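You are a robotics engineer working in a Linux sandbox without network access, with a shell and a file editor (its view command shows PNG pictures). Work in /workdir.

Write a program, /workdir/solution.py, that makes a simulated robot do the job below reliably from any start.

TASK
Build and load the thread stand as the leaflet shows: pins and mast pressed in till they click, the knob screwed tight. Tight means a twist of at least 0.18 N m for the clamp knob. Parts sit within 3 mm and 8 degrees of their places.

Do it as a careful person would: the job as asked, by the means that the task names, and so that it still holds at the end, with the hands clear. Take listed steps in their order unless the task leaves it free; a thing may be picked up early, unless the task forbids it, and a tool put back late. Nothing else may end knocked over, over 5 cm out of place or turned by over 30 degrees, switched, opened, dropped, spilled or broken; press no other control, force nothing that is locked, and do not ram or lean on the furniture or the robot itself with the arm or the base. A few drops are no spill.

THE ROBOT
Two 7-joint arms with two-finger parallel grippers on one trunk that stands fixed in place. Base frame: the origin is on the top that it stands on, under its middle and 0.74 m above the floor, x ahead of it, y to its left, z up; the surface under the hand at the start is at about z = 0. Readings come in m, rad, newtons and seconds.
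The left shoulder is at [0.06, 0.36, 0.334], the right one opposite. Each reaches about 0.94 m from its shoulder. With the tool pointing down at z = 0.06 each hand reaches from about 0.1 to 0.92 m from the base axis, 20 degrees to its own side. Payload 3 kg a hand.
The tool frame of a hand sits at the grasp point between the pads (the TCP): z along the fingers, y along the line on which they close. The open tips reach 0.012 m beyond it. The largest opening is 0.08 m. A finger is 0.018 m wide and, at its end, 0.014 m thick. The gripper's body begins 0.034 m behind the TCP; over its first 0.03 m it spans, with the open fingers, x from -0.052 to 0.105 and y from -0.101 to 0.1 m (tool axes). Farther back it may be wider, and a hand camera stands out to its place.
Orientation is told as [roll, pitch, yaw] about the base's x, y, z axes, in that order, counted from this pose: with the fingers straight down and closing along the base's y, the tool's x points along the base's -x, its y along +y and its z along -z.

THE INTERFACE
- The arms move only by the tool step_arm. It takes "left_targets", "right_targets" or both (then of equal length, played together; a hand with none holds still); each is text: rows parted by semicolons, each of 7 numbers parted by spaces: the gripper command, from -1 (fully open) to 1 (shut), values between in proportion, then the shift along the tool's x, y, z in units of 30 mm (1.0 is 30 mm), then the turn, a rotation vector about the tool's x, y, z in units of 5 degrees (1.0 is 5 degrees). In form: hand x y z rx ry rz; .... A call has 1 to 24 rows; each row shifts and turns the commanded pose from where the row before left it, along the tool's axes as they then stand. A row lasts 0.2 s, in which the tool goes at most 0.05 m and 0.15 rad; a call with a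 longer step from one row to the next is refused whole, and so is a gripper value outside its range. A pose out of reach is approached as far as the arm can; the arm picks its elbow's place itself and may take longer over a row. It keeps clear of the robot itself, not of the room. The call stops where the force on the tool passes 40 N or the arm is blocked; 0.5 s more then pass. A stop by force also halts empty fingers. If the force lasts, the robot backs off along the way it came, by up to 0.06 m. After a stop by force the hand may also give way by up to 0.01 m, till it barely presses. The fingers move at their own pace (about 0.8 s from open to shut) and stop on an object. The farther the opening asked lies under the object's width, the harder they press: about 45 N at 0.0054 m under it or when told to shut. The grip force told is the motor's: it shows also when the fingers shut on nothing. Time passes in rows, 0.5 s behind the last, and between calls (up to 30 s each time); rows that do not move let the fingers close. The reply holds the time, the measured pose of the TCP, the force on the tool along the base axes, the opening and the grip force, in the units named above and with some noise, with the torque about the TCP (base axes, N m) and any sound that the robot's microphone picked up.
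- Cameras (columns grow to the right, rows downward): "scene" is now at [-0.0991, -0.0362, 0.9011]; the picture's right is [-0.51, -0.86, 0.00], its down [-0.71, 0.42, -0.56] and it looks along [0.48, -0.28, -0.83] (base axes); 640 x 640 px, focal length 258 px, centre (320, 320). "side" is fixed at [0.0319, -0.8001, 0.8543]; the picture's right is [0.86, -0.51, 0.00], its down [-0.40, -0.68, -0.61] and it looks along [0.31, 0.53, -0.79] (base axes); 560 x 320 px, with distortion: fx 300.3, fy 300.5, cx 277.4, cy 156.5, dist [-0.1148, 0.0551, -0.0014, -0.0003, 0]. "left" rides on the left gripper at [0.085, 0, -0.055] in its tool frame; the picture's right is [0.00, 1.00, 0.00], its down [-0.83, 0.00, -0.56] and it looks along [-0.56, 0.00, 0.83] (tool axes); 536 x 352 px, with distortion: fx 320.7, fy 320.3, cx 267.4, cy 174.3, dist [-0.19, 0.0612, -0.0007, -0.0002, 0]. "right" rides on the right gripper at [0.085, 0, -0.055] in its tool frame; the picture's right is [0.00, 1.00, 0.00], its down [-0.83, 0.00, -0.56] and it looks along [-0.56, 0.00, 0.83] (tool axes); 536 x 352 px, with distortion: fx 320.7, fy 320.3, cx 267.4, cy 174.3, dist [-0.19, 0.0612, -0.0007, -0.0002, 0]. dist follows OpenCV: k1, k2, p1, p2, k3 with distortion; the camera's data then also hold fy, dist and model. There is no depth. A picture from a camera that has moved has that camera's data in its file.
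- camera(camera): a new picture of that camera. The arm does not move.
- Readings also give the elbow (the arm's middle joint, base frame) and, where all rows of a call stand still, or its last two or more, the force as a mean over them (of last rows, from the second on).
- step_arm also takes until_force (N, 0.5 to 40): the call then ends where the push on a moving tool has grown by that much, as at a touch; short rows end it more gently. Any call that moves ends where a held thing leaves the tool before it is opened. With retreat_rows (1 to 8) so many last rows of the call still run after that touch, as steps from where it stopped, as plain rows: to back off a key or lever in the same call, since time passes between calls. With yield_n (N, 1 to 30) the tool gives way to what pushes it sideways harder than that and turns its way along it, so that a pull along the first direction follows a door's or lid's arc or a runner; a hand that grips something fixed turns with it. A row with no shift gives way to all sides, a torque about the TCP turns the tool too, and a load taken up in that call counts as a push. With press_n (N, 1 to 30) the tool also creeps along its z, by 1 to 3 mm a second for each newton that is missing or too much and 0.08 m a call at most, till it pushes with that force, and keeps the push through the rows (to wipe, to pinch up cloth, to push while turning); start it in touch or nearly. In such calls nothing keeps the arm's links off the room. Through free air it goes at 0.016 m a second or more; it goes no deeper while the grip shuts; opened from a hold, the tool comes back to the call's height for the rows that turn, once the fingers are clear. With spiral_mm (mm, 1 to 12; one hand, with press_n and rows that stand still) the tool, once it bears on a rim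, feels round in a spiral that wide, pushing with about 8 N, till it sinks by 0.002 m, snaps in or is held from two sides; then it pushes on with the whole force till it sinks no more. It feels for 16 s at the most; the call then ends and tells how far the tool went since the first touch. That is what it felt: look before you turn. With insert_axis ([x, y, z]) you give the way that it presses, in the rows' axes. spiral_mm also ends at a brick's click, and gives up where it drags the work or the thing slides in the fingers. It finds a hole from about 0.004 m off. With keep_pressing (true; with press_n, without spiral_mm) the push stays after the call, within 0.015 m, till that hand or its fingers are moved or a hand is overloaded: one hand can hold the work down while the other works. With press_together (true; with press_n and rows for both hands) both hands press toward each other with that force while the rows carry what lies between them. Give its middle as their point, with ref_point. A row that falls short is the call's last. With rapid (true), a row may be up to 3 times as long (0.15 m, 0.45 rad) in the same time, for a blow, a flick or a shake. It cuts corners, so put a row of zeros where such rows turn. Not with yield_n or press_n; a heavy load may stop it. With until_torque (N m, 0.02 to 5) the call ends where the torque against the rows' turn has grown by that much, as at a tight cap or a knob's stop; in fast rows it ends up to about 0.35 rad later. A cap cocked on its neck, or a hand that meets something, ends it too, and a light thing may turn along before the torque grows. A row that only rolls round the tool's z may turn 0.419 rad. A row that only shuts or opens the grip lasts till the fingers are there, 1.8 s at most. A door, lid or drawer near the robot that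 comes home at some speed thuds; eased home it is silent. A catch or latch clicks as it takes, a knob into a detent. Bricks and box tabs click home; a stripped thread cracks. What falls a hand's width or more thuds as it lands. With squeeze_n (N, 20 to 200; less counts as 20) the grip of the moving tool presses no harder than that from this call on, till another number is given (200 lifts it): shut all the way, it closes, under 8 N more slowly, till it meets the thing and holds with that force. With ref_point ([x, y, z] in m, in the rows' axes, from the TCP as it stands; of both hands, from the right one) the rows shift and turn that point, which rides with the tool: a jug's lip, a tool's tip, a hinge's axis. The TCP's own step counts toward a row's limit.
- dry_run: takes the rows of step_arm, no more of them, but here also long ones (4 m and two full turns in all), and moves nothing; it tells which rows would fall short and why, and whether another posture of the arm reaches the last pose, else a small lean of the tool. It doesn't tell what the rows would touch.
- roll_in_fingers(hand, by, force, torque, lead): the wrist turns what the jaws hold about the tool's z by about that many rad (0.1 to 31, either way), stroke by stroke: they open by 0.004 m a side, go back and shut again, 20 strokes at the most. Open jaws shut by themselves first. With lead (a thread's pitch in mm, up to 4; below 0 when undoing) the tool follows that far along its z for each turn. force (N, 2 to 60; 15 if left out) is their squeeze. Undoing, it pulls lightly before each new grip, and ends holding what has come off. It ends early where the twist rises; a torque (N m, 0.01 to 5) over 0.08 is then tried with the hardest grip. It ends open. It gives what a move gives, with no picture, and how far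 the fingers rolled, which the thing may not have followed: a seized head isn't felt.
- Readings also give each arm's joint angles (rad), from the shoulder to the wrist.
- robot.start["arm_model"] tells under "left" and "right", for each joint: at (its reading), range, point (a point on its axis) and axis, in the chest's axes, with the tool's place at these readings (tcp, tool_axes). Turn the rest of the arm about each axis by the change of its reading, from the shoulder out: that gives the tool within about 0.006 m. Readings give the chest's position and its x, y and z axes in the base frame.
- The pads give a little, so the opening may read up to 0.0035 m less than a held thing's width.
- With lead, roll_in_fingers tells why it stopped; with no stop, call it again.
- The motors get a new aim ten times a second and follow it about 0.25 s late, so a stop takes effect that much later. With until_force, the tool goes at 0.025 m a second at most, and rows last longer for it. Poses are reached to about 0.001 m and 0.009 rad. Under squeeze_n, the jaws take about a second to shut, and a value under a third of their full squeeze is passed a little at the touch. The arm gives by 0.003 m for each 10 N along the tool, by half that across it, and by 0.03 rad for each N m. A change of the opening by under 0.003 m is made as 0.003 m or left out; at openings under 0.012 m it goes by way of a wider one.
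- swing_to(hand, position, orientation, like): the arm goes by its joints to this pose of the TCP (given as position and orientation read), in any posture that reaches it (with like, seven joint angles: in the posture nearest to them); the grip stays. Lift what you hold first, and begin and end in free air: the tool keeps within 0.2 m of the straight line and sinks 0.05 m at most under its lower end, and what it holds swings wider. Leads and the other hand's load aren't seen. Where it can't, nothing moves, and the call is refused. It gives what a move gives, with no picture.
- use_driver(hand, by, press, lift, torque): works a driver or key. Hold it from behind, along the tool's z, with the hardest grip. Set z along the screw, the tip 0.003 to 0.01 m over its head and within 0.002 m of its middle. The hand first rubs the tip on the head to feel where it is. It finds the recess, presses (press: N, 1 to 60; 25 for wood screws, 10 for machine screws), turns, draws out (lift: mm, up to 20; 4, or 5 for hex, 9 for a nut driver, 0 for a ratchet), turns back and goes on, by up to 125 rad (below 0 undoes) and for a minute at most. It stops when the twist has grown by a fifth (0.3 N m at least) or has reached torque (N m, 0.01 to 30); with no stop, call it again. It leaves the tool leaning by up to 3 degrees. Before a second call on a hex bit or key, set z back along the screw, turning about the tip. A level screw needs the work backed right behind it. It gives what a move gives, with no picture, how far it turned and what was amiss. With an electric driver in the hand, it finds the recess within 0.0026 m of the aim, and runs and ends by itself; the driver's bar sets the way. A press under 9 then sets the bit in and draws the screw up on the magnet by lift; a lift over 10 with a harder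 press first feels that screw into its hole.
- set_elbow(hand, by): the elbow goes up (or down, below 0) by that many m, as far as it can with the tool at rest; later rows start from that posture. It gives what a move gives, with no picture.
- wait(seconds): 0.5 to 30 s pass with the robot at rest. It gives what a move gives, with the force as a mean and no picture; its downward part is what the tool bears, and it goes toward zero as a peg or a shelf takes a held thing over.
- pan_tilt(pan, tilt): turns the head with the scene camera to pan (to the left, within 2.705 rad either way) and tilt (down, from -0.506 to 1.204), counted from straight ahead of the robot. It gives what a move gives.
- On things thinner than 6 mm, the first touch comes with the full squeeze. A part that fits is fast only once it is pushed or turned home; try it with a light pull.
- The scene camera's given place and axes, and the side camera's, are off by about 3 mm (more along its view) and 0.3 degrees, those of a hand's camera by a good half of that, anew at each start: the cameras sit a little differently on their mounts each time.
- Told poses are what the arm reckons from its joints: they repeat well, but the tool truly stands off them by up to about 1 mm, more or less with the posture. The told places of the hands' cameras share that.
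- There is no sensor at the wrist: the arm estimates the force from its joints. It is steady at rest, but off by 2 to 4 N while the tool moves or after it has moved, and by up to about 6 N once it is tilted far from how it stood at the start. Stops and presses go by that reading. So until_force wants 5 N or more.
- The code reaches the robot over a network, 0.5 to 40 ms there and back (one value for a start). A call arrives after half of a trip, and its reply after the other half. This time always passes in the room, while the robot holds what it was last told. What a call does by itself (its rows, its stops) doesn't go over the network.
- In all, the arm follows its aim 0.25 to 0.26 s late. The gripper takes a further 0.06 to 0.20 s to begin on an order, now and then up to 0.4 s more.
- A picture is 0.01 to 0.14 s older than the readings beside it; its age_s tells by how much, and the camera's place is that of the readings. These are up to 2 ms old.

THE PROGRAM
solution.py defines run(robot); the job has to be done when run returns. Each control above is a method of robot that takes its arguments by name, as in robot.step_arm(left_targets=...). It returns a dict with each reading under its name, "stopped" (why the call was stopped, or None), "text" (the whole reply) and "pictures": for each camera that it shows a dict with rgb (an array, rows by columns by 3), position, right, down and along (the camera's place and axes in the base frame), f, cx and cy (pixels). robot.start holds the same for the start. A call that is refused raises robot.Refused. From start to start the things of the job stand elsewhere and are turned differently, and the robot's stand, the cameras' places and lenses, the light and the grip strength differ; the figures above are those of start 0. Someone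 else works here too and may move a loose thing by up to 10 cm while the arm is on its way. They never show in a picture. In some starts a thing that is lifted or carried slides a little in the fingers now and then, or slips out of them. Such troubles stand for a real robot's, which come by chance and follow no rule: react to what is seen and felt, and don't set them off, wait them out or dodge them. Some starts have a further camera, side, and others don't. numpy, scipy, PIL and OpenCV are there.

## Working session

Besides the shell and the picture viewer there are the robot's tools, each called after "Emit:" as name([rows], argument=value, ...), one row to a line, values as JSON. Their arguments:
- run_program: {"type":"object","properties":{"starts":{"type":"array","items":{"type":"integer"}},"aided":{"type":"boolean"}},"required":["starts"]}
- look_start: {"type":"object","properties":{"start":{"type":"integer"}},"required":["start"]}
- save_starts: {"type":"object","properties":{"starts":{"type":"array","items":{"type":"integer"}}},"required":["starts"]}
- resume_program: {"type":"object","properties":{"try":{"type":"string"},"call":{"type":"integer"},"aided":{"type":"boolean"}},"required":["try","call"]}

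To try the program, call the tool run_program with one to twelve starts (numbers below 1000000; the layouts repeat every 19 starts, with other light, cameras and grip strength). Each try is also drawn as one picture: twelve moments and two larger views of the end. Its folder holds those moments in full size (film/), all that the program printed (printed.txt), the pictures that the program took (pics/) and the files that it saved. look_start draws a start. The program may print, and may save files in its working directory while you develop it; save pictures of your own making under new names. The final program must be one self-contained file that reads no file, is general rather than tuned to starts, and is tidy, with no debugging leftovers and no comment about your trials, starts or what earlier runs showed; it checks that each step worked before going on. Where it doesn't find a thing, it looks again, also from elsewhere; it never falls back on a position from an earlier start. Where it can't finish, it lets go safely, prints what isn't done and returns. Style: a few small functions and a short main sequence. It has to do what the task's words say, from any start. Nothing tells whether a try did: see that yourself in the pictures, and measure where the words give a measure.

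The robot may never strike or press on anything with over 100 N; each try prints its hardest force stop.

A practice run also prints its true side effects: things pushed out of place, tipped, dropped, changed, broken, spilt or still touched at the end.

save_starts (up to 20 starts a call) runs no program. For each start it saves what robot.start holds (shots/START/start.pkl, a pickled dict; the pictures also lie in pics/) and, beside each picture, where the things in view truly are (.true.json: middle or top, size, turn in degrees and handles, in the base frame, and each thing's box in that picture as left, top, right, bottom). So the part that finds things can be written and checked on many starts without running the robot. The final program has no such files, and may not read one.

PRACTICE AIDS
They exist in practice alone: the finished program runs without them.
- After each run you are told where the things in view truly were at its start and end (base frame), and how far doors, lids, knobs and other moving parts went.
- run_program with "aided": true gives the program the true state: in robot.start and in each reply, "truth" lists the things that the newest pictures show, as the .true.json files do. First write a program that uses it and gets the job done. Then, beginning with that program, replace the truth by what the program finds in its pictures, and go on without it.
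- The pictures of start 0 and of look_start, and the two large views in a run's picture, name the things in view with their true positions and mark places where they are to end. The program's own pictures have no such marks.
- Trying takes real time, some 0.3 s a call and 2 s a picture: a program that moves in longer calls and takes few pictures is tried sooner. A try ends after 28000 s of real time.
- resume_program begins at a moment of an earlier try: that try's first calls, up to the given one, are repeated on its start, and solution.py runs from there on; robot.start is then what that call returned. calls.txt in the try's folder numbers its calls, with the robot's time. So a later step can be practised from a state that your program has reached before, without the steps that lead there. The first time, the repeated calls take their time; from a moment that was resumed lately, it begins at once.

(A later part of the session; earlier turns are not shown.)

Emit:
run_program(starts=[100,105], aided=true)

```text
start 100: the program ran to its end; ended at 1405 s after 640 calls; force stops 0; side effects: none; picture: runs/013_start100/film.png
truly, at the start (base frame, m): thread stand base middle [0.262, 0.005, 0.019], turned -92.0 degrees; cone holder middle [0.235, 0.236, 0.019], turned -90.0 degrees; red thread cone middle [0.325, 0.324, 0.052], turned -90.0 degrees; cone holder middle [0.325, 0.236, 0.019], turned -90.0 degrees; cream thread cone middle [0.415, 0.324, 0.052], turned -90.0 degrees; cone holder middle [0.395, 0.073, 0.015], turned 130.0 degrees; blue thread cone middle [0.235, 0.324, 0.052], turned -90.0 degrees; thread guide middle [0.303, -0.351, 0.013], turned 6.0 degrees; spool pin middle [0.23, -0.205, 0.05], turned -90.0 degrees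; spool pin middle [0.29, -0.205, 0.05], turned -90.0 degrees; spool pin middle [0.35, -0.205, 0.05], turned -90.0 degrees; guide mast middle [0.42, -0.205, 0.115], turned -90.0 degrees; clamp knob middle [0.43, -0.295, 0.013], turned -90.0 degrees; thread stand leaflet middle [0.591, -0.055, 0.133], turned -90.0 degrees; cone tray middle [0.325, 0.28, 0.006], turned -90.0 degrees; pin tray middle [0.325, -0.25, 0.013], turned -90.0 degrees
truly, at the end (base frame, m): thread stand base middle [0.262, 0.005, 0.019], turned -92.0 degrees; cone holder middle [0.24, -0.08, 0.039], turned -112.0 degrees; red thread cone middle [0.244, 0.092, 0.077], turned 179.0 degrees; cone holder middle [0.242, 0.006, 0.039], turned -78.0 degrees; cream thread cone middle [0.242, 0.005, 0.077], turned -152.0 degrees; cone holder middle [0.244, 0.091, 0.039], turned 158.0 degrees; blue thread cone middle [0.239, -0.082, 0.077], turned -78.0 degrees; thread guide middle [0.303, -0.351, 0.013], turned 6.0 degrees; spool pin middle [0.242, 0.005, 0.058], turned 176.0 degrees; spool pin middle [0.245, 0.091, 0.058], turned -61.0 degrees; spool pin middle [0.24, -0.08, 0.058], turned -58.0 degrees; guide mast middle [0.42, -0.091, 0.02], turned 90.0 degrees; clamp knob middle [0.43, -0.295, 0.013], turned -90.0 degrees
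pin: it does not sit right
pin: the left arm did not get there (stopped in row 1 (left hand): the held thing left the tool; the commanded pose is now the measured one)
blue cone: the right arm did not get there (out of reach)
blue cone: the right arm did not get there (out of reach)
blue cone: the right arm did not get there (out of reach)
blue cone: the right arm did not get there (out of reach)
mast: the mast does not go in
mast: the mast is no longer where it was
mast: the fingers missed the mast
mast: the fingers missed the mast
mast: the mast is no longer where it was
mast: no way to carry the mast
mast: the fingers missed the mast
mast: the fingers missed the mast
mast: the mast is no longer where it was
mast: no way to carry the mast
Not done: mast, guide, knob
fitted 9 real 1432 pics 161

start 105: the program ran to its end; ended at 810 s after 347 calls; force stops 2, the hardest at 48 N; side effects: none; picture: runs/013_start105/film.png
truly, at the start (base frame, m): thread stand base middle [0.242, -0.043, 0.019], turned -98.0 degrees; cone holder middle [0.235, 0.186, 0.019], turned -90.0 degrees; red thread cone middle [0.325, 0.274, 0.052], turned -90.0 degrees; cone holder middle [0.325, 0.186, 0.019], turned -90.0 degrees; cream thread cone middle [0.415, 0.274, 0.052], turned -90.0 degrees; cone holder middle [0.395, -0.001, 0.015], turned -46.0 degrees; blue thread cone middle [0.235, 0.274, 0.052], turned -90.0 degrees; thread guide middle [0.29, -0.328, 0.019], turned -180.0 degrees; spool pin middle [0.23, -0.255, 0.05], turned -90.0 degrees; spool pin middle [0.29, -0.255, 0.05], turned -90.0 degrees; spool pin middle [0.35, -0.255, 0.05], turned -90.0 degrees; guide mast middle [0.42, -0.255, 0.115], turned -90.0 degrees; clamp knob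 middle [0.43, -0.345, 0.013], turned -90.0 degrees; thread stand leaflet middle [0.589, -0.112, 0.133], turned -90.0 degrees; cone tray middle [0.325, 0.23, 0.006], turned -90.0 degrees; pin tray middle [0.325, -0.3, 0.013], turned -90.0 degrees
truly, at the end (base frame, m): thread stand base middle [0.242, -0.043, 0.019], turned -98.0 degrees; cone holder middle [0.211, -0.125, 0.039], turned -84.0 degrees; red thread cone middle [0.236, 0.043, 0.077], turned -98.0 degrees; cone holder middle [0.223, -0.041, 0.039], turned -67.0 degrees; cream thread cone middle [0.224, -0.042, 0.077], turned -143.0 degrees; cone holder middle [0.235, 0.044, 0.039], turned -25.0 degrees; blue thread cone middle [0.212, -0.125, 0.077], turned -23.0 degrees; thread guide middle [0.255, -0.045, 0.218], turned -97.0 degrees; spool pin middle [0.223, -0.04, 0.058], turned -161.0 degrees; spool pin middle [0.235, 0.044, 0.058], turned -67.0 degrees; spool pin middle [0.211, -0.124, 0.058], turned 82.0 degrees; guide mast middle [0.285, -0.049, 0.123], turned -98.0 degrees; clamp knob middle [0.285, -0.049, 0.233], turned -104.0 degrees; teal towel middle [0.293, -0.563, 0.02], its own corners [[0.214, -0.58, 0.003], [0.319, -0.487, 0.004], [0.429, -0.587, 0.003], [0.23, -0.662, 0.005]], 31% lying open
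pin: the pin is no longer where it was
holder: the holder is not where it was put
mast: it does not sit right
fitted 12 real 979 pics 67
```

```bash
cd /workdir; cut -c1-170 runs/013_start105/log.txt | sed 's/  */ /g'
```

```text
[ 32] see k006 base 0.53 ['0.37'] [0.2417, -0.0438, -0.002] yaw -98.3 tilt 0.0 err [-0.3, -0.8, -2.0]
[ 71] mount right 0.7274 [-0.0011, -0.0016, 0.0]
[ 99] mount left 0.7131 [0.0002, -0.003, -0.0029]
[ 99] see k014 base 0.68 [0.2417, -0.0437, -0.002] yaw -98.0 tilt 0.0 err [-0.3, -0.7, -2.0]
[ 99] see k014 tray 0.58 ['0.53'] [0.3252, 0.231, -0.001] yaw 0.1 tilt 0.0 err [0.2, 1.0, -1.0]
[ 99] see k014 tray 0.52 ['0.52'] [0.3252, -0.3002, -0.001] yaw 179.3 tilt 0.0 err [0.2, -0.2, -8.0]
[ 99] see k014 leaflet 0.25 ['0.17'] [0.1911, -0.1597, 0.0] yaw 0.1 tilt 0.0 err [-301.4, -47.5, 0.0]
[ 99] see k014 rack 0.24 NO ['0.19'] [0.3227, -0.2993, -0.001] yaw -1.9 tilt 0.0 err [-2.3, 0.7, -1.0]
[ 99] see k014 red cone 0.52 ['0.11'] [0.3236, 0.2738, 0.0048] yaw -0.0 tilt 0.1 err [-1.5, -0.3, 0.8]
[ 99] see k014 blue cone 0.50 ['0.11'] [0.2332, 0.2733, 0.0049] yaw -0.0 tilt 0.3 err [-2.0, -0.8, 0.9]
[ 99] see k014 cream cone 0.51 ['0.21'] [0.4134, 0.2736, 0.004] yaw 0.0 tilt 0.2 err [-1.8, -0.4, -0.0]
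[ 99] see k014 holder 0.65 ['0.64'] [0.3937, -0.0007, -0.0013] yaw 0.0 tilt 0.1 err [-1.3, 0.3, -1.3]
[ 99] see k014 holder 0.64 ['0.61'] [0.3239, 0.1853, 0.0013] yaw -0.0 tilt 0.1 err [-1.1, -0.7, -2.7]
[ 99] see k014 holder 0.61 ['0.16'] [0.2343, 0.185, 0.0016] yaw -0.0 tilt 0.1 err [-0.6, -1.0, -2.4]
[ 99] see k014 guide 0.65 ['0.47'] [0.2891, -0.3582, 0.011] yaw 179.9 tilt 3.4 err [-0.8, -0.6, -0.2]
[ 99] see k014 mast 0.41 ['0.37'] [0.3306, 0.3483, 0.0] yaw 90.5 tilt 1.6 err [-92.5, 604.2, -4.0]
[ 99] see k014 knob 0.29 NO ['0.19'] [0.4297, -0.3451, 0.001] yaw 0.0 tilt 0.0 err [-0.3, -0.1, -3.0]
[ 99] see k014 pin 0.37 ['0.32'] [0.2292, -0.2558, 0.0037] yaw -0.0 tilt 0.2 err [-0.7, -0.7, -0.3]
[ 99] see k014 pin 0.32 ['0.30'] [0.3298, 0.4941, -0.0] yaw -0.0 tilt 0.8 err [-20.8, 749.0, -4.0]
[ 99] see k014 pin 0.27 ['0.23'] [0.5065, -0.3184, 0.0] yaw -0.0 tilt 0.8 err [156.4, -64.0, -4.0]
[ 99] == pin left cost 2.117 direct [0.53, 0.33, 0.08, -1.84, 0.01, -0.19] [-1.17, 0.34, 0.09, 1.81, 0.0, -0.2]
[ 138] see k015 pin 0.04 NO [0.3374, 0.5034, 0.0] yaw -0.0 tilt 1.2 err [-13.6, 758.3, -4.0]
pin: the pin is no longer where it was
[ 138] RETRY
[ 149] see k018 base 0.00 NO [0.2441, -0.0339, -0.002] yaw -97.8 tilt 0.0 err [2.1, 9.1, -2.0]
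[ 172] see k024 base 0.72 [0.2413, -0.0438, -0.002] yaw -98.1 tilt 0.0 err [-0.7, -0.8, -2.0]
[ 172] see k024 tray 0.62 [0.3253, 0.2314, -0.001] yaw 0.2 tilt 0.0 err [0.3, 1.4, -1.0]
[ 172] see k024 tray 0.72 [0.3256, -0.2987, -0.001] yaw 179.9 tilt 0.0 err [0.6, 1.3, -8.0]
[ 172] see k024 leaflet 0.22 NO [0.1863, -0.1602, 0.0] yaw -0.2 tilt 0.0 err [-306.2, -48.5, 0.0]
[ 172] see k024 leaflet 0.18 NO [0.0457, 0.2696, 0.0] yaw -0.1 tilt 0.0 err [-446.8, 381.4, -0.0]
[ 172] see k024 rack 0.52 ['0.15'] [0.3242, -0.3006, -0.001] yaw -0.2 tilt 0.0 err [-0.8, -0.6, -1.0]
[ 172] see k024 red cone 0.53 [0.3239, 0.2738, 0.0055] yaw 0.0 tilt 0.1 err [-1.2, -0.2, 1.5]
[ 172] see k024 blue cone 0.49 [0.2335, 0.2733, 0.0046] yaw -0.0 tilt 0.4 err [-1.7, -0.9, 0.6]
[ 172] see k024 cream cone 0.53 [0.4138, 0.2736, 0.0039] yaw -0.0 tilt 0.4 err [-1.5, -0.4, -0.1]
[ 172] see k024 holder 0.68 [0.3939, -0.0014, -0.0026] yaw 0.0 tilt 0.2 err [-1.1, -0.3, -2.6]
[ 172] see k024 holder 0.65 [0.3241, 0.1855, 0.0001] yaw 0.0 tilt 0.0 err [-0.9, -0.5, -3.9]
[ 172] see k024 holder 0.64 [0.234, 0.1851, -0.0] yaw 0.0 tilt 0.1 err [-1.0, -0.9, -4.0]
[ 172] see k024 guide 0.69 [0.2891, -0.3588, 0.0108] yaw 179.9 tilt 0.5 err [-0.9, -0.7, -2.4]
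[ 172] see k024 mast 0.41 ['0.23'] [0.4193, -0.2555, 0.003] yaw 90.0 tilt 0.1 err [-0.8, -0.7, -1.0]
[ 172] see k024 knob 0.58 ['0.30'] [0.4294, -0.3458, 0.0013] yaw 0.0 tilt 0.0 err [-0.6, -0.8, -2.7]
[ 172] see k024 pin 0.35 ['0.35'] [0.2891, -0.2558, 0.0028] yaw -0.2 tilt 0.0 err [-0.9, -0.8, -1.2]
[ 172] see k024 pin 0.35 ['0.34'] [0.3495, -0.256, 0.0027] yaw -0.2 tilt 0.4 err [-0.8, -1.1, -1.3]
[ 172] see k024 pin 0.34 ['0.26'] [0.2291, -0.2562, 0.0027] yaw -0.2 tilt 0.1 err [-0.8, -1.2, -1.3]
[ 192] == pin left cost 0.0143 direct [-1.21, 0.66, 0.08, -0.36, -0.0, 0.0] [-1.07, 0.36, 0.09, -0.12, 0.0, 0.0]
[ 202] see k025 pin 0.51 [0.291, -0.2544, 0.0027] yaw -0.2 tilt 0.2 err [1.1, 0.7, -1.3]
[ 213] see k026 base 0.66 [0.2418, -0.0431, -0.002] yaw -98.0 tilt 0.0 err [-0.2, -0.1, -2.0]
[ 217] down [-0.0001, -0.0003, 0.0077]
[ 223] step_arm ['the left tool went since the first touch: [0.0019, 0.0015, -0.0042]', 'heard: snap', 'stopped in row 5 (left hand): it sank and bears again, or is held 
[ 224] spiral [0.0018, 0.0009, 0.0008]
[ 226] see k027 pin 0.52 [0.2343, 0.0429, 0.0093] yaw 22.0 tilt 0.6 err [-0.2, -1.2, -2.7]
[ 226] == pin left cost 0.4726 direct [-1.2, 0.68, 0.08, 1.72, -0.0, 0.4] [-1.23, 0.51, 0.09, 0.56, -0.0, 0.4]
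[ 232] see k028 pin 0.44 [0.228, -0.2551, 0.0027] yaw -0.2 tilt 0.2 err [-1.9, -0.0, -1.3]
[ 242] see k029 base 0.64 [0.2414, -0.0423, -0.002] yaw -97.9 tilt 0.0 err [-0.6, 0.7, -2.0]
[ 244] down [0.0005, 0.0001, 0.0104]
[ 249] step_arm ['the left tool went since the first touch: [0.0004, 0.0, -0.0044]', 'heard: snap', 'stopped in row 5 (left hand): it sank and bears again, or is held fro
[ 250] spiral [0.0013, 0.0, 0.0008]
[ 252] see k030 pin 0.46 [0.2224, -0.0408, 0.0089] yaw -67.9 tilt 0.3 err [-0.4, 0.1, -3.1]
[ 252] == pin left cost 0.4975 direct [-1.18, 0.6, 0.08, -1.97, -0.01, 0.4] [-1.22, 0.58, 0.09, 1.08, -0.0, 0.4]
[ 258] see k031 pin 0.33 [0.3505, -0.2552, 0.0027] yaw -0.2 tilt 0.5 err [0.2, -0.1, -1.3]
[ 276] see k032 base 0.65 [0.2408, -0.0426, -0.002] yaw -97.8 tilt 0.0 err [-1.2, 0.4, -2.0]
[ 280] down [0.0006, 0.0001, 0.0073]
[ 285] step_arm ['the left tool went since the first touch: [0.0006, -0.0002, -0.004]', 'heard: snap', 'stopped in row 5 (left hand): it sank and bears again, or is held 
[ 286] spiral [0.001, -0.0004, 0.0011]
[ 288] see k033 pin 0.45 [0.2108, -0.1248, 0.0093] yaw 172.2 tilt 0.6 err [-0.6, -0.6, -3.7]
[ 300] == holder right cost 0.0014 direct [0.82, 0.49, 0.02, -0.04, -0.0, 0.0] [1.16, 0.44, 0.07, 0.01, 0.0, 0.0]
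[ 309] see k034 holder 0.58 [0.3945, -0.0011, -0.0027] yaw 0.0 tilt 0.2 err [-0.5, -0.1, -2.7]
[ 323] see k035 base 0.66 [0.2418, -0.0434, -0.002] yaw -97.8 tilt 0.0 err [-0.2, -0.4, -2.0]
[ 327] down [-0.0003, 0.0003, 0.0006]
[ 329] see k036 holder 0.48 [0.2341, 0.0444, 0.0204] yaw 22.2 tilt 0.2 err [0.1, 0.4, -3.6]
[ 329] == holder right cost 0.4978 direct [1.12, 0.61, 0.02, -0.33, 0.0, -0.0] [1.1, 0.36, 0.07, 0.08, 0.0, 0.0]
[ 333] see k037 holder 0.52 [0.3244, 0.1856, 0.0016] yaw -0.0 tilt 0.2 err [-0.5, -0.4, -2.4]
[ 343] see k038 base 0.57 [0.2416, -0.0436, -0.002] yaw -97.7 tilt 0.0 err [-0.4, -0.6, -2.0]
[ 349] down [0.0, 0.0004, -0.0005]
[ 351] see k039 holder 0.44 [0.2226, -0.0403, 0.0207] yaw 22.3 tilt 0.1 err [-0.4, -0.4, -3.3]
[ 361] == holder left cost 1.5217 direct [-0.85, 0.33, 0.02, 0.59, -0.0, 0.4] [-1.22, 0.59, 0.07, 1.09, 0.0, 0.4]
[ 368] see k040 holder 0.64 [0.2341, 0.1865, 0.0017] yaw -0.0 tilt 0.2 err [-0.9, 0.5, -2.3]
[ 381] see k041 base 0.66 [0.2406, -0.0429, -0.002] yaw -97.8 tilt 0.0 err [-1.4, 0.1, -2.0]
[ 389] down [0.0001, 0.0007, 0.0006]
[ 391] see k042 holder 0.39 NO [0.2091, -0.124, 0.0227] yaw 7.2 tilt 0.1 err [-0.9, 1.0, -1.3]
holder: the holder is not where it was put
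[ 391] RETRY
[ 414] see k045 base 0.73 [0.2407, -0.044, -0.002] yaw -98.0 tilt 0.0 err [-1.3, -1.0, -2.0]
[ 414] see k045 holder 0.40 ['0.40'] [0.2092, -0.1257, 0.0218] yaw -98.0 tilt 0.0 err [-0.8, -0.7, -2.2]
[ 414] == red cone right cost 0.0092 direct [1.18, 0.69, 0.08, 0.13, -0.0, 0.0] [1.16, 0.44, 0.1, 0.01, 0.0, 0.0]
[ 419] see k046 red cone 0.40 [0.3247, 0.2731, 0.0052] yaw 0.0 tilt 0.7 err [-0.7, -0.4, 1.2]
[ 430] see k047 base 0.74 [0.2418, -0.0431, -0.002] yaw -97.7 tilt 0.0 err [-0.2, -0.1, -2.0]
[ 437] down [0.0006, -0.0001, 0.0031]
[ 439] see k048 red cone 0.43 [0.2355, 0.0428, 0.028] yaw -7.7 tilt 0.3 err [-0.6, -0.0, -1.0]
[ 449] == cream cone left cost 0.0007 direct [-0.24, 0.36, 0.08, -0.02, 0.01, -0.0] [-1.19, 0.43, 0.1, 0.0, 0.0, 0.0]
[ 456] see k049 cream cone 0.46 [0.4148, 0.2736, 0.0036] yaw -0.0 tilt 0.3 err [-0.3, -0.6, -0.4]
[ 471] see k050 base 0.68 [0.2416, -0.0428, -0.002] yaw -97.9 tilt 0.0 err [-0.4, 0.2, -2.0]
[ 478] down [0.0005, -0.0008, 0.0015]
[ 480] see k051 cream cone 0.46 [0.223, -0.042, 0.0284] yaw -52.9 tilt 0.1 err [0.1, -0.1, -0.6]
[ 489] == blue cone right cost 0.6521 direct [1.24, 0.65, 0.08, 0.59, -0.01, -0.2] [0.96, 0.32, 0.1, 2.05, -0.0, -0.2]
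[ 500] see k052 blue cone 0.40 [0.2343, 0.2741, 0.0052] yaw 0.0 tilt 0.3 err [-0.9, 0.2, 1.2]
[ 512] see k053 base 0.63 [0.2416, -0.0432, -0.002] yaw -97.9 tilt 0.0 err [-0.4, -0.2, -2.0]
[ 518] down [0.0001, 0.0003, 0.0032]
[ 520] see k054 blue cone 0.42 [0.2101, -0.125, 0.0282] yaw 67.1 tilt 0.3 err [-1.1, 0.1, -0.8]
[ 520] == mast right cost 0.024 direct [0.28, 0.37, 0.19, 0.5, -0.0, -0.0] [0.94, 0.38, 0.2, -0.3, 0.0, 0.0]
[ 526] see k055 mast 0.55 [0.4196, -0.2548, 0.003] yaw 91.7 tilt 0.7 err [-0.0, -1.1, -1.0]
[ 536] see k056 base 0.40 [0.242, -0.0418, -0.002] yaw -97.9 tilt 0.0 err [0.0, 1.2, -2.0]
[ 540] down [0.0006, 0.0007, 0.0021]
[ 542] step_arm ['heard: snap', 'stops so far: 1, the hardest at 48 N', 'stopped in row 3 (right hand): the force on the tool passed its limit at 48 N (the readings are f
[ 545] see k057 mast 0.55 [0.2842, -0.0578, 0.0109] yaw 82.6 tilt 1.7 err [-0.4, -5.5, -1.1]
mast: it does not sit right
[ 545] RETRY
[ 564] see k060 base 0.69 [0.2414, -0.0436, -0.002] yaw -97.7 tilt 0.0 err [-0.6, -0.6, -2.0]
[ 564] see k060 mast 0.49 ['0.48'] [0.2838, -0.0491, 0.01] yaw -97.7 tilt 0.1 err [-1.4, -0.2, -2.0]
[ 576] == guide right cost 2.1302 direct [0.01, 0.36, 0.03, -0.8, -0.01, 0.55] [1.07, 0.5, 0.23, -0.42, 0.0, 0.55]
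[ 581] see k061 guide 0.80 [0.2887, -0.3585, 0.0102] yaw 180.0 tilt 0.9 err [-1.2, -0.6, -2.3]
[ 596] see k063 mast 0.43 [0.2874, -0.0495, 0.01] yaw -96.9 tilt 0.8 err [0.9, -1.1, -2.0]
[ 602] down [0.0006, 0.0, 0.0095]
[ 604] see k064 guide 0.73 [0.2853, -0.0499, 0.2099] yaw -97.7 tilt 0.4 err [-0.5, -0.9, -2.2]
[ 604] == knob right cost 1.4898 direct [0.04, 0.37, 0.02, -1.35, 0.0, 0.0] [0.94, 0.38, 0.24, -0.03, 0.0, 0.0]
[ 610] see k065 knob 0.48 [0.4297, -0.3455, 0.0007] yaw 0.0 tilt 0.0 err [-0.3, -0.5, -3.3]
[ 624] see k066 guide 0.59 [0.2854, -0.0486, 0.2094] yaw -97.6 tilt 0.5 err [-0.4, 0.3, -2.9]
[ 628] down [0.0001, 0.0, 0.0009]
[ 679] roll -0.0017 None
[ 721] roll -0.0041 None
[ 772] roll -0.0077 None
[ 801] roll -0.0081 the twist at the wrist rose to the torque asked for
[ 803] see k067 knob 0.49 [0.2854, -0.0495, 0.2205] yaw 127.3 tilt 0.0 err [0.4, -0.5, -3.5]
fitted 12 real 979 pics 67
```

```bash
cd /workdir; wc -l dev/*.py; cat dev/a_geo.py dev/c_shape.py dev/e_see.py
```

```text
  104 dev/a_geo.py
  148 dev/aided1.py
  173 dev/b_arm.py
   93 dev/base.py
  101 dev/c_shape.py
  119 dev/d_plan.py
   31 dev/dims.py
   37 dev/e1.py
  168 dev/e_see.py
  175 dev/f_world.py
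  199 dev/g_task.py
   14 dev/kv.py
    7 dev/m1.py
   13 dev/mont.py
    7 dev/t1.py
   11 dev/t2.py
    7 dev/t3.py
   14 dev/t4.py
   22 dev/t5.py
   22 dev/t6.py
    9 dev/t7.py
   26 dev/t_plan.py
   42 dev/vis.py
   63 dev/vt.py
   35 dev/z_log.py
 1640 total
from collections import namedtuple

import cv2
import numpy as np
from scipy.spatial.distance import cdist
from scipy.spatial.transform import Rotation

UP = np.array([0.0, 0.0, 1.0])
DOWN = np.diag([-1.0, 1.0, -1.0])


class Retry(Exception):
    """A step went wrong in a way that a fresh look and another go may cure."""


def unit(v):
    return v / np.maximum(np.linalg.norm(v, axis=-1, keepdims=True), 1e-12)


def turn(vector):
    return Rotation.from_rotvec(vector).as_matrix()


def spin(angle):
    return turn([0, 0, angle])


def wrap(angle):
    return (angle + np.pi) % (2 * np.pi) - np.pi


def pose(p=(0, 0, 0), R=np.eye(3)):
    T = np.eye(4)
    T[:3, :3], T[:3, 3] = R, p
    return T


def inv(T):
    return np.linalg.inv(T)


def apply(T, points):
    return np.asarray(points) @ T[:3, :3].T + T[:3, 3]


def raised(T, by):
    return pose(T[:3, 3] + by * UP, T[:3, :3])


def heading(T):
    return np.arctan2(T[1, 0], T[0, 0])


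def gap(A, B):
    """Distance and angle between two poses."""
    return (np.linalg.norm(A[:3, 3] - B[:3, 3]),
            Rotation.from_matrix(A[:3, :3].T @ B[:3, :3]).magnitude())


def aim(yaw, lean=0.0):
    """Tool axes: fingers down, leaning toward the camera's side by `lean`, turned by `yaw`."""
    return spin(yaw) @ turn([0, lean, 0]) @ DOWN


def beads(a, b, radius, pitch=0.01):
    """A row of balls (x, y, z, radius) from a to b."""
    n = int(np.ceil(np.linalg.norm(np.subtract(b, a)) / pitch)) + 1
    return np.c_[np.linspace(a, b, n), np.linspace(*np.broadcast_to(radius, 2), n)]


def bead_ring(radius, z, size):
    a = np.arange(16) * np.pi / 8
    return np.c_[radius * np.cos(a), radius * np.sin(a), np.full(16, z), np.full(16, size)]


def bead_frame(hx, hy, z, size):
    c = [(hx, hy, z), (-hx, hy, z), (-hx, -hy, z), (hx, -hy, z)]
    return np.vstack([beads(c[i - 1], c[i], size, 2 * size) for i in range(4)])


def moved(T, balls):
    return np.c_[apply(T, balls[:, :3]), balls[:, 3]]


PITCH, PIN_Y, MAST_Y = 0.085, -0.0198, 0.0435
BOSSES = [(x, PIN_Y) for x in (-PITCH, 0, PITCH)]
SLEEVES, SOCKET = [(x, 0.045) for x in (-0.095, -0.035, 0.025)], (0.095, 0.045)
RESTS = [(x, -0.06) for x in (-0.095, 0.025)]
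BALLS = {
    'pin': beads((0, 0, 0.005), (0, 0, 0.087), 0.0055, 0.006),
    'holder': np.vstack([bead_ring(0.024, 0.002, 0.004), bead_ring(0.009, 0.024, 0.006), [[0, 0, 0.014, 0.015]]]),
    'cone': np.vstack([beads((0, 0, 0.027), (0, 0, 0.074), (0.027, 0.022)), bead_ring(0.02, 0.008, 0.008),
                       bead_ring(0.010, 0.092, 0.004)]),
    'mast': np.vstack([beads((0, 0, 0.009), (0, 0, 0.2), 0.009), beads((0, 0, 0.2), (0, 0, 0.219), 0.004)]),
    'guide': np.vstack([beads((-0.09, y, 0.006), (0.09, y, 0.006), 0.006) for y in (-0.005, 0.005)]
                       + [beads((x, -0.012, 0.006), (x, -0.064, 0.006), (0.002, 0.006)) for x in (-PITCH, 0, PITCH)]),
    'knob': bead_ring(0.007, 0.009, 0.009),
    'tray': bead_frame(0.1375, 0.0928, 0.009, 0.003),
    'rack': np.vstack([[[*SOCKET, 0.014, 0.015]], [[*at, 0.006, 0.012] for at in SLEEVES]]
                      + [beads((x, y - 0.012, 0.01), (x, y + 0.012, 0.01), 0.003, 0.005) for x, y in RESTS]),
    'base': np.vstack([bead_frame(0.128, 0.06, 0.006, 0.006), [[0, MAST_Y, 0.024, 0.018]],
                       [[x, PIN_Y, 0.012, 0.014] for x in (-PITCH, 0, PITCH)]]),
    'leaflet': np.vstack([beads((0.015, y, 0), (0.208, y, 0.262), 0.016, 0.025) for y in np.linspace(-0.2, 0.2, 17)]),
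}


# ---------------------------------------------------------------- shapes of the things

def loop(hx, hy, z, at=(0, 0), corner=0.0):
    """A level rectangle with rounded corners."""
    k = 8 if corner else 1
    a = (np.arange(4 * k) + 0.5) * np.pi / 2 / k
    rim = np.c_[np.cos(a), np.sin(a)]
    xy = np.sign(rim) * [hx - corner, hy - corner] + corner * rim / np.cos(np.pi / 4 / k) + at
    return np.c_[xy, np.full(4 * k, z)]


def ring(r, z, at=(0, 0)):
    return loop(r, r, z, at, r)


def lathe(*profile, at=(0, 0)):
    return [ring(r, z, at) for r, z in profile]


def drum(r, z0, z1, at=(0, 0)):
    return lathe((r, z0), (r, z1), at=at)


def block(hx, hy, z0, z1, at=(0, 0), corner=0.0):
    return [loop(hx, hy, z, at, corner) for z in (z0, z1)]


class Shape:
    """Convex solids, each a stack of loops, and lines drawn on them; kept as points along their edges."""

    def __init__(self, solids, lines=(), spots=(), pitch=0.003):
        self.planes, self.spots, edges = [], np.reshape(spots, (-1, 3)), []
        for loops in map(np.array, solids):
            sides = unit(np.cross(np.roll(loops, -1, 1)[:-1] - loops[:-1], loops[1:] - loops[:-1]))
            faces = np.concatenate([0 * sides[:1] - UP, sides, 0 * sides[:1] + UP])
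            anchors = np.concatenate([loops[:1], loops])
            self.planes.append(np.unique(np.dstack([faces, (faces * anchors).sum(2)]).reshape(-1, 4).round(9), axis=0))
            for k, i in np.ndindex(loops.shape[:2]):
                edges.append((loops[k, i - 1], loops[k, i], faces[k, i - 1], faces[k + 1, i - 1], False))
                if k:
                    edges.append((loops[k - 1, i], loops[k, i], faces[k, i - 1], faces[k, i], False))
        for line in lines:
            face = UP if line[0, 2] > 0 else -UP
            edges += [(line[i - 1], line[i], face, face, True) for i in range(len(line))]
        rows = []
        for a, b, one, other, drawn in edges:
            length = np.linalg.norm(b - a)
            n = max(1, round(length / pitch))
            rows += [[*(a + (b - a) * (i + 0.5) / n), *(b - a) / length, *one, *other, drawn or one @ other < 0.4, length / n]
                     for i in range(n)]
        rows = np.array(rows)
        self.points, self.along, self.one, self.other = np.split(rows[:, :12], 4, axis=1)
        self.sharp, self.length = rows[:, 12] > 0, rows[:, 13]
        self.middle = (self.points.min(0) + self.points.max(0)) / 2
        self.radius = np.linalg.norm(self.points - self.middle, axis=1).max()

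    def hides(self, points, eye):
        """Which of the points the solids hide from the eye, all in the shape's own frame."""
        hidden = np.zeros(len(points), bool)
        near = np.linalg.norm(np.cross(unit(points - eye), self.middle - eye), axis=1) < self.radius
        for planes in self.planes if near.any() else ():
            start = points[near] @ planes[:, :3].T - planes[:, 3] + 0.0002
            slope = (eye - points[near]) @ planes[:, :3].T + 1e-12
            enter = np.where(slope < 0, -start / slope, 0).max(1)
            leave = np.where(slope > 0, -start / slope, 1).min(1)
            hidden[near] |= np.maximum(enter, 0) < np.minimum(leave, 1)
        return hidden

    def outline(self, eye):
        """Indices of the edge points that show from the eye."""
        sight = eye - self.points
        one, other = (sight * self.one).sum(1) > 0, (sight * self.other).sum(1) > 0
        drawn = np.flatnonzero((one != other) | (one & other & self.sharp))
        return drawn[~self.hides(self.points[drawn], eye)]


SHAPES = {
    'base': Shape([block(0.1344, 0.0662, 0.002, 0.0113, corner=0.031), block(0.0133, 0.0103, 0.0113, 0.0377, (0, MAST_Y))]
                  + [drum(0.0117, 0.0113, 0.0235, at) for at in BOSSES],
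                  [loop(0.0082, 0.0052, 0.0377, (0, MAST_Y))] + [ring(0.0052, 0.0235, at) for at in BOSSES],
                  [(x, y, 0.012) for x in (-0.11, -0.045, 0.045, 0.11) for y in (-0.04, 0.04)]),
    'tray': Shape([block(0.139, 0.0943, 0.001, 0.004, corner=0.01)], [loop(0.139, 0.0943, 0.011, corner=0.01)],
                  [(x, y, 0.004) for x in (-0.12, -0.06, 0, 0.06, 0.12) for y in (-0.07, 0, 0.07)], 0.006),
    'rack': Shape([block(0.0085, 0.0116, 0.004, 0.0264, SOCKET)] + [drum(0.0105, 0.004, 0.0156, at) for at in SLEEVES]
                  + [block(0.003, 0.014, 0.004, 0.013, at) for at in RESTS]),
    'pin': Shape([drum(0.0049, 0, 0.091)]),
    'holder': Shape([drum(0.0278, 0, 0.0046), lathe((0.0147, 0.0046), (0.013, 0.03))],
                    [ring(0.0054, 0.03), ring(0.0054, 0)], ring(0.021, 0.005)[::4]),
    'cone': Shape([lathe((0.0245, 0), (0.0277, 0.011), (0.021, 0.0813), (0.018, 0.0865), (0.0133, 0.0885)),
                   drum(0.0133, 0.0885, 0.096)], [ring(0.011, 0.096)], ring(0.0225, 0.07)[::4]),
    'mast': Shape([block(0.0078, 0.0047, 0, 0.2), block(0.005, 0.0035, 0.2, 0.211), drum(0.003, 0.211, 0.222)]),
    'guide': Shape([block(0.095, 0.0111, 0, 0.0115)],
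                   [loop(0.0054, 0.0039, 0.0115)] + [ring(0.0074, 0.006, (x, -0.0635))[::2] for x in (-PITCH, 0, PITCH)]
                   + [loop(0.0009, 0.022, 0.006, (x, -0.034)) for x in (-PITCH, 0, PITCH)],
                   [(x, 0, 0.012) for x in (-0.08, -0.06, -0.04, -0.02, 0.02, 0.04, 0.06, 0.08)]),
    'knob': Shape([drum(0.0143, 0.003, 0.0165)], spots=ring(0.009, 0.017)[::4]),
    'leaflet': Shape([[loop(0.001, 0.21, 0), loop(0.001, 0.21, 0.265, (0.193, 0))]], pitch=0.01,
                     spots=[(0.005, y, 0.01) for y in np.linspace(-0.19, 0.19, 9)]),
}


# ---------------------------------------------------------------- seeing

def sample(image, uv):
    uv = np.asarray(uv, np.float32)
    return cv2.remap(image, uv[..., 0], uv[..., 1], cv2.INTER_LINEAR)


def nudge(values):
    return pose(values[:3], turn(values[3:]))


class View:
    """A picture of a hand's camera, with its gradients and the part of it that the fingers leave free."""

    def __init__(self, picture, arm):
        self.picture, self.arm = picture, arm
        self.told = pose(picture['position'], np.column_stack([picture[k] for k in ('right', 'down', 'along')]))
        self.image = cv2.GaussianBlur(picture['rgb'].astype(np.float32), (0, 0), 0.7)
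        self.dx, self.dy = (cv2.Sobel(self.image, -1, *d, scale=1 / 8) for d in ((1, 0), (0, 1)))
        self.free = np.zeros(self.image.shape[:2], np.float32)
        self.free[3:-3, 3:-3] = 1
        corners = np.array([(x, y, z) for x in (-1, 1) for y in (-1, 1) for z in (-1, 1)])
        for middle, half in list(zip(*hand_boxes(arm.width)))[-4:]:
            uv = self.project(apply(inv(self.told) @ arm.pose, middle + corners * (half + 0.002)))
            cv2.fillConvexPoly(self.free, cv2.convexHull(uv.round().astype(np.int32)), 0)
        xx, xy, yy = (cv2.GaussianBlur((a * b).mean(2), (0, 0), 0.6)
                      for a, b in ((self.dx, self.dx), (self.dx, self.dy), (self.dy, self.dy)))
        faint = 0.5 + 0.025 * cv2.GaussianBlur(self.image.mean(2), (0, 0), 2)
        self.grain = np.dstack([xx - yy, 2 * xy]) * (self.free / (xx + yy + faint ** 2))[..., None]
        self.haze = 1.5 * cv2.GaussianBlur(self.grain, (0, 0), 2.5)
        red, green, blue = np.log(cv2.GaussianBlur(self.image, (0, 0), 1) + 2).transpose(2, 0, 1)
        self.tint = np.dstack([red - green, blue - green, green - np.median(green)])

    @property
    def pose(self):
        return self.told @ self.arm.mount

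    def project(self, points):
        """Pixels of points given in the camera's frame."""
        k1, k2, p1, p2, k3 = self.picture['dist']
        depth = np.maximum(points[..., 2], 0.005)
        x, y = points[..., 0] / depth, points[..., 1] / depth
        r = x * x + y * y
        gain = 1 + r * (k1 + r * (k2 + r * k3)) + 2 * p1 * y + 2 * p2 * x
        return np.stack([self.picture['f'] * (x * gain + p2 * r) + self.picture['cx'],
                         self.picture['fy'] * (y * gain + p1 * r) + self.picture['cy']], -1)

    def faces(self, point, margin):
        x, y, depth = apply(inv(self.pose), point)
        return abs(x) < depth + margin and abs(y) < 0.65 * depth + margin

    def edges(self, shape, T, others=()):
        """The shape's edge points that show at pose T, their normals in the picture and their lengths in pixels."""
        eye, M = self.pose[:3, 3], inv(self.pose) @ T
        i = shape.outline(apply(inv(T), eye))
        for other, where in others:
            i = i[~other.hides(apply(inv(where) @ T, shape.points[i]), apply(inv(where), eye))]
        along = (self.project(apply(M, shape.points[i] + 1e-4 * shape.along[i])) - self.project(apply(M, shape.points[i]))) / 1e-4
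        return shape.points[i], unit(along)[:, ::-1] * [1, -1], np.linalg.norm(along, axis=1) * shape.length[i]

    def agreement(self, uv, normals, hazy=False):
        """1 where a clear edge runs across the normals, 0 on plain ground, -1 where one runs along them."""
        doubled = np.c_[normals[:, 0] ** 2 - normals[:, 1] ** 2, 2 * normals[:, 0] * normals[:, 1]]
        return (sample(self.haze if hazy else self.grain, uv) * doubled[:, None]).sum(2)

    def nearest_edge(self, uv, normals, reach):
        """How far along each normal the likeliest edge lies, and how well it agrees."""
        steps = np.arange(-2.5 * reach - 0.5, 2.5 * reach + 0.6, 0.5)
        at = uv[:, None] + steps[:, None] * normals[:, None]
        slope = np.linalg.norm(sample(self.dx, at) * normals[:, None, :1] + sample(self.dy, at) * normals[:, None, 1:], axis=2)
        before, here, after = slope[:, :-2], slope[:, 1:-1], slope[:, 2:]
        merit = ((here > before) & (here >= after)) * self.agreement(at[:, 1:-1], normals).clip(0) * np.exp(-0.5 * (steps[1:-1] / reach) ** 2)
        best = np.arange(len(uv)), merit.argmax(1)
        peak = 0.25 * (before - after)[best] / np.minimum((before - 2 * here + after)[best], -1e-6)
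        return steps[1:-1][best[1]] + peak.clip(-0.5, 0.5), merit[best]


def fit(shape, views, T, slack, others=(), reaches=(4, 3, 2, 1.5, 1, 1), about=None, mount_slack=0.0):
    """Draws the shape's edges onto those in the views.

    `slack` bounds the shift and turn in the frame `about`, `mount_slack` those of the camera on its mount.
    Returns the pose, the share of its edges that was found, and the camera's correction."""
    about = pose(T[:3, 3]) if about is None else about
    scale = np.r_[slack, np.broadcast_to(mount_slack, 6)]
    free = np.flatnonzero(scale)
    x = np.zeros(12)

    def place(x):
        return about @ nudge(x[:6] * scale[:6]) @ inv(about) @ T, nudge(x[6:] * scale[6:])

    def pixels(view, points, x):
        where, mount = place(x)
        return view.project(apply(inv(view.pose @ mount) @ where, points))

    for reach in reaches:
        normal, pull, found, shown = np.eye(len(free)), -x[free], 0.0, 60.0
        for view in views:
            points, normals, lengths = view.edges(shape, place(x)[0], others)
            if len(points):
                uv = pixels(view, points, x)
                offset, merit = view.nearest_edge(uv, normals, reach)
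                lengths = lengths * (sample(view.free, uv[None])[0] > 0.99)
                J = np.column_stack([((pixels(view, points, x + 0.01 * np.eye(12)[k]) - uv) * normals).sum(1) / 0.01 for k in free])
                weighted = J.T * merit * np.minimum(lengths, 3) / 4
                normal, pull = normal + weighted @ J, pull + weighted @ offset
                found, shown = found + lengths @ merit, shown + lengths.sum()
        x[free] += np.linalg.solve(normal, pull)
    return place(x)[0], found / shown, place(x)[1]


TINTS = {  # log of red to green, of blue to green, of brightness to the table's; and how much each varies
    'base': ((-0.15, -0.11, -0.42), (0.08, 0.1, 0.45)), 'leaflet': ((0.04, -0.1, 0.2), (0.08, 0.1, 0.4)),
    'tray': ((0.03, -0.03, -0.2), (0.08, 0.09, 0.5)),
    'holder': ((0.06, -0.06, -1.3), (0.14, 0.14, 0.45)), 'knob': ((0.05, -0.05, -1.0), (0.12, 0.12, 0.4)),
    'guide': ((0.05, -0.1, 0.5), (0.08, 0.11, 0.25)), 'red cone': ((0.8, -0.18, -0.84), (0.3, 0.2, 0.6)),
    'cream cone': ((0.1, -0.21, 0.15), (0.08, 0.11, 0.35)), 'blue cone': ((-0.27, 0.22, -0.54), (0.15, 0.17, 0.6))}


def colour_match(thing, views, R, places):
    """How well, from 0 to 1, the colours in the views fit the thing at each of the places."""
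    if thing.name not in TINTS:
        return np.ones(len(places))
    (usual, spread), total, shown = TINTS[thing.name], 0, 0.5
    for view in views:
        spots = thing.shape.spots[~thing.shape.hides(thing.shape.spots, (view.pose[:3, 3] - places.mean(0)) @ R)]
        if len(spots):
            uv = view.project(apply(inv(view.pose), (spots @ R.T)[:, None] + places))
            free = sample(view.free, uv)
            total += (free * np.exp(-(((sample(view.tint, uv) - usual) / spread) ** 2).sum(2) / 4)).sum(0)
            shown += free.sum(0)
    return total / shown + np.zeros(len(places))


def edge_match(shape, views, R, places, hazy):
    """How well, from -1 to 1, the edges in the views fit the shape at each of the places, which lie close together."""
    total, shown = 0, 0
    for view in views:
        points, normals, lengths = view.edges(shape, pose(places.mean(0), R))
        if len(points):
            some = np.searchsorted(np.cumsum(lengths), (np.arange(64) + 0.5) / 64 * lengths.sum())
            uv = view.project(apply(inv(view.pose), (points[some] @ R.T)[:, None] + places))
            total += view.agreement(uv, normals[some], hazy).sum(0)
            shown += sample(view.free, uv).sum(0)
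    return total / (shown + 32) + np.zeros(len(places))


def candidates(thing, views, rotations, places, count):
    """The likeliest poses of a thing that rests on one of the places, well apart from each other."""
    big, found = thing.shape.radius > 0.08, []
    tiles = np.unique(np.floor(places[:, :2] / (0.16 if big else 0.05)), axis=0, return_inverse=True)[1].ravel()
    for tile in range(tiles.max() + 1):
        here = places[tiles == tile]
        facing = [view for view in views if view.faces(here.mean(0), 0.12)]
        for R in rotations if facing else ():
            at = here - R @ thing.shape.middle * [1, 1, 0] - (thing.shape.points @ R[2]).min() * UP
            colour = colour_match(thing, facing, R, at)
            at, colour = at[colour > 0.3], colour[colour > 0.3]
            if len(at):
                score = edge_match(thing.shape, facing, R, at, big) * colour ** 0.5
                found.append((score.max(), pose(at[score.argmax()], R)))
    best = []
    for _, T in sorted(found, key=lambda f: -f[0]):
        if len(best) < count and all(np.linalg.norm(apply(T - other, thing.shape.middle)) > 0.012 or
                                     big and gap(T, other)[1] > 0.2 for other in best):
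            best.append(T)
    return best
```

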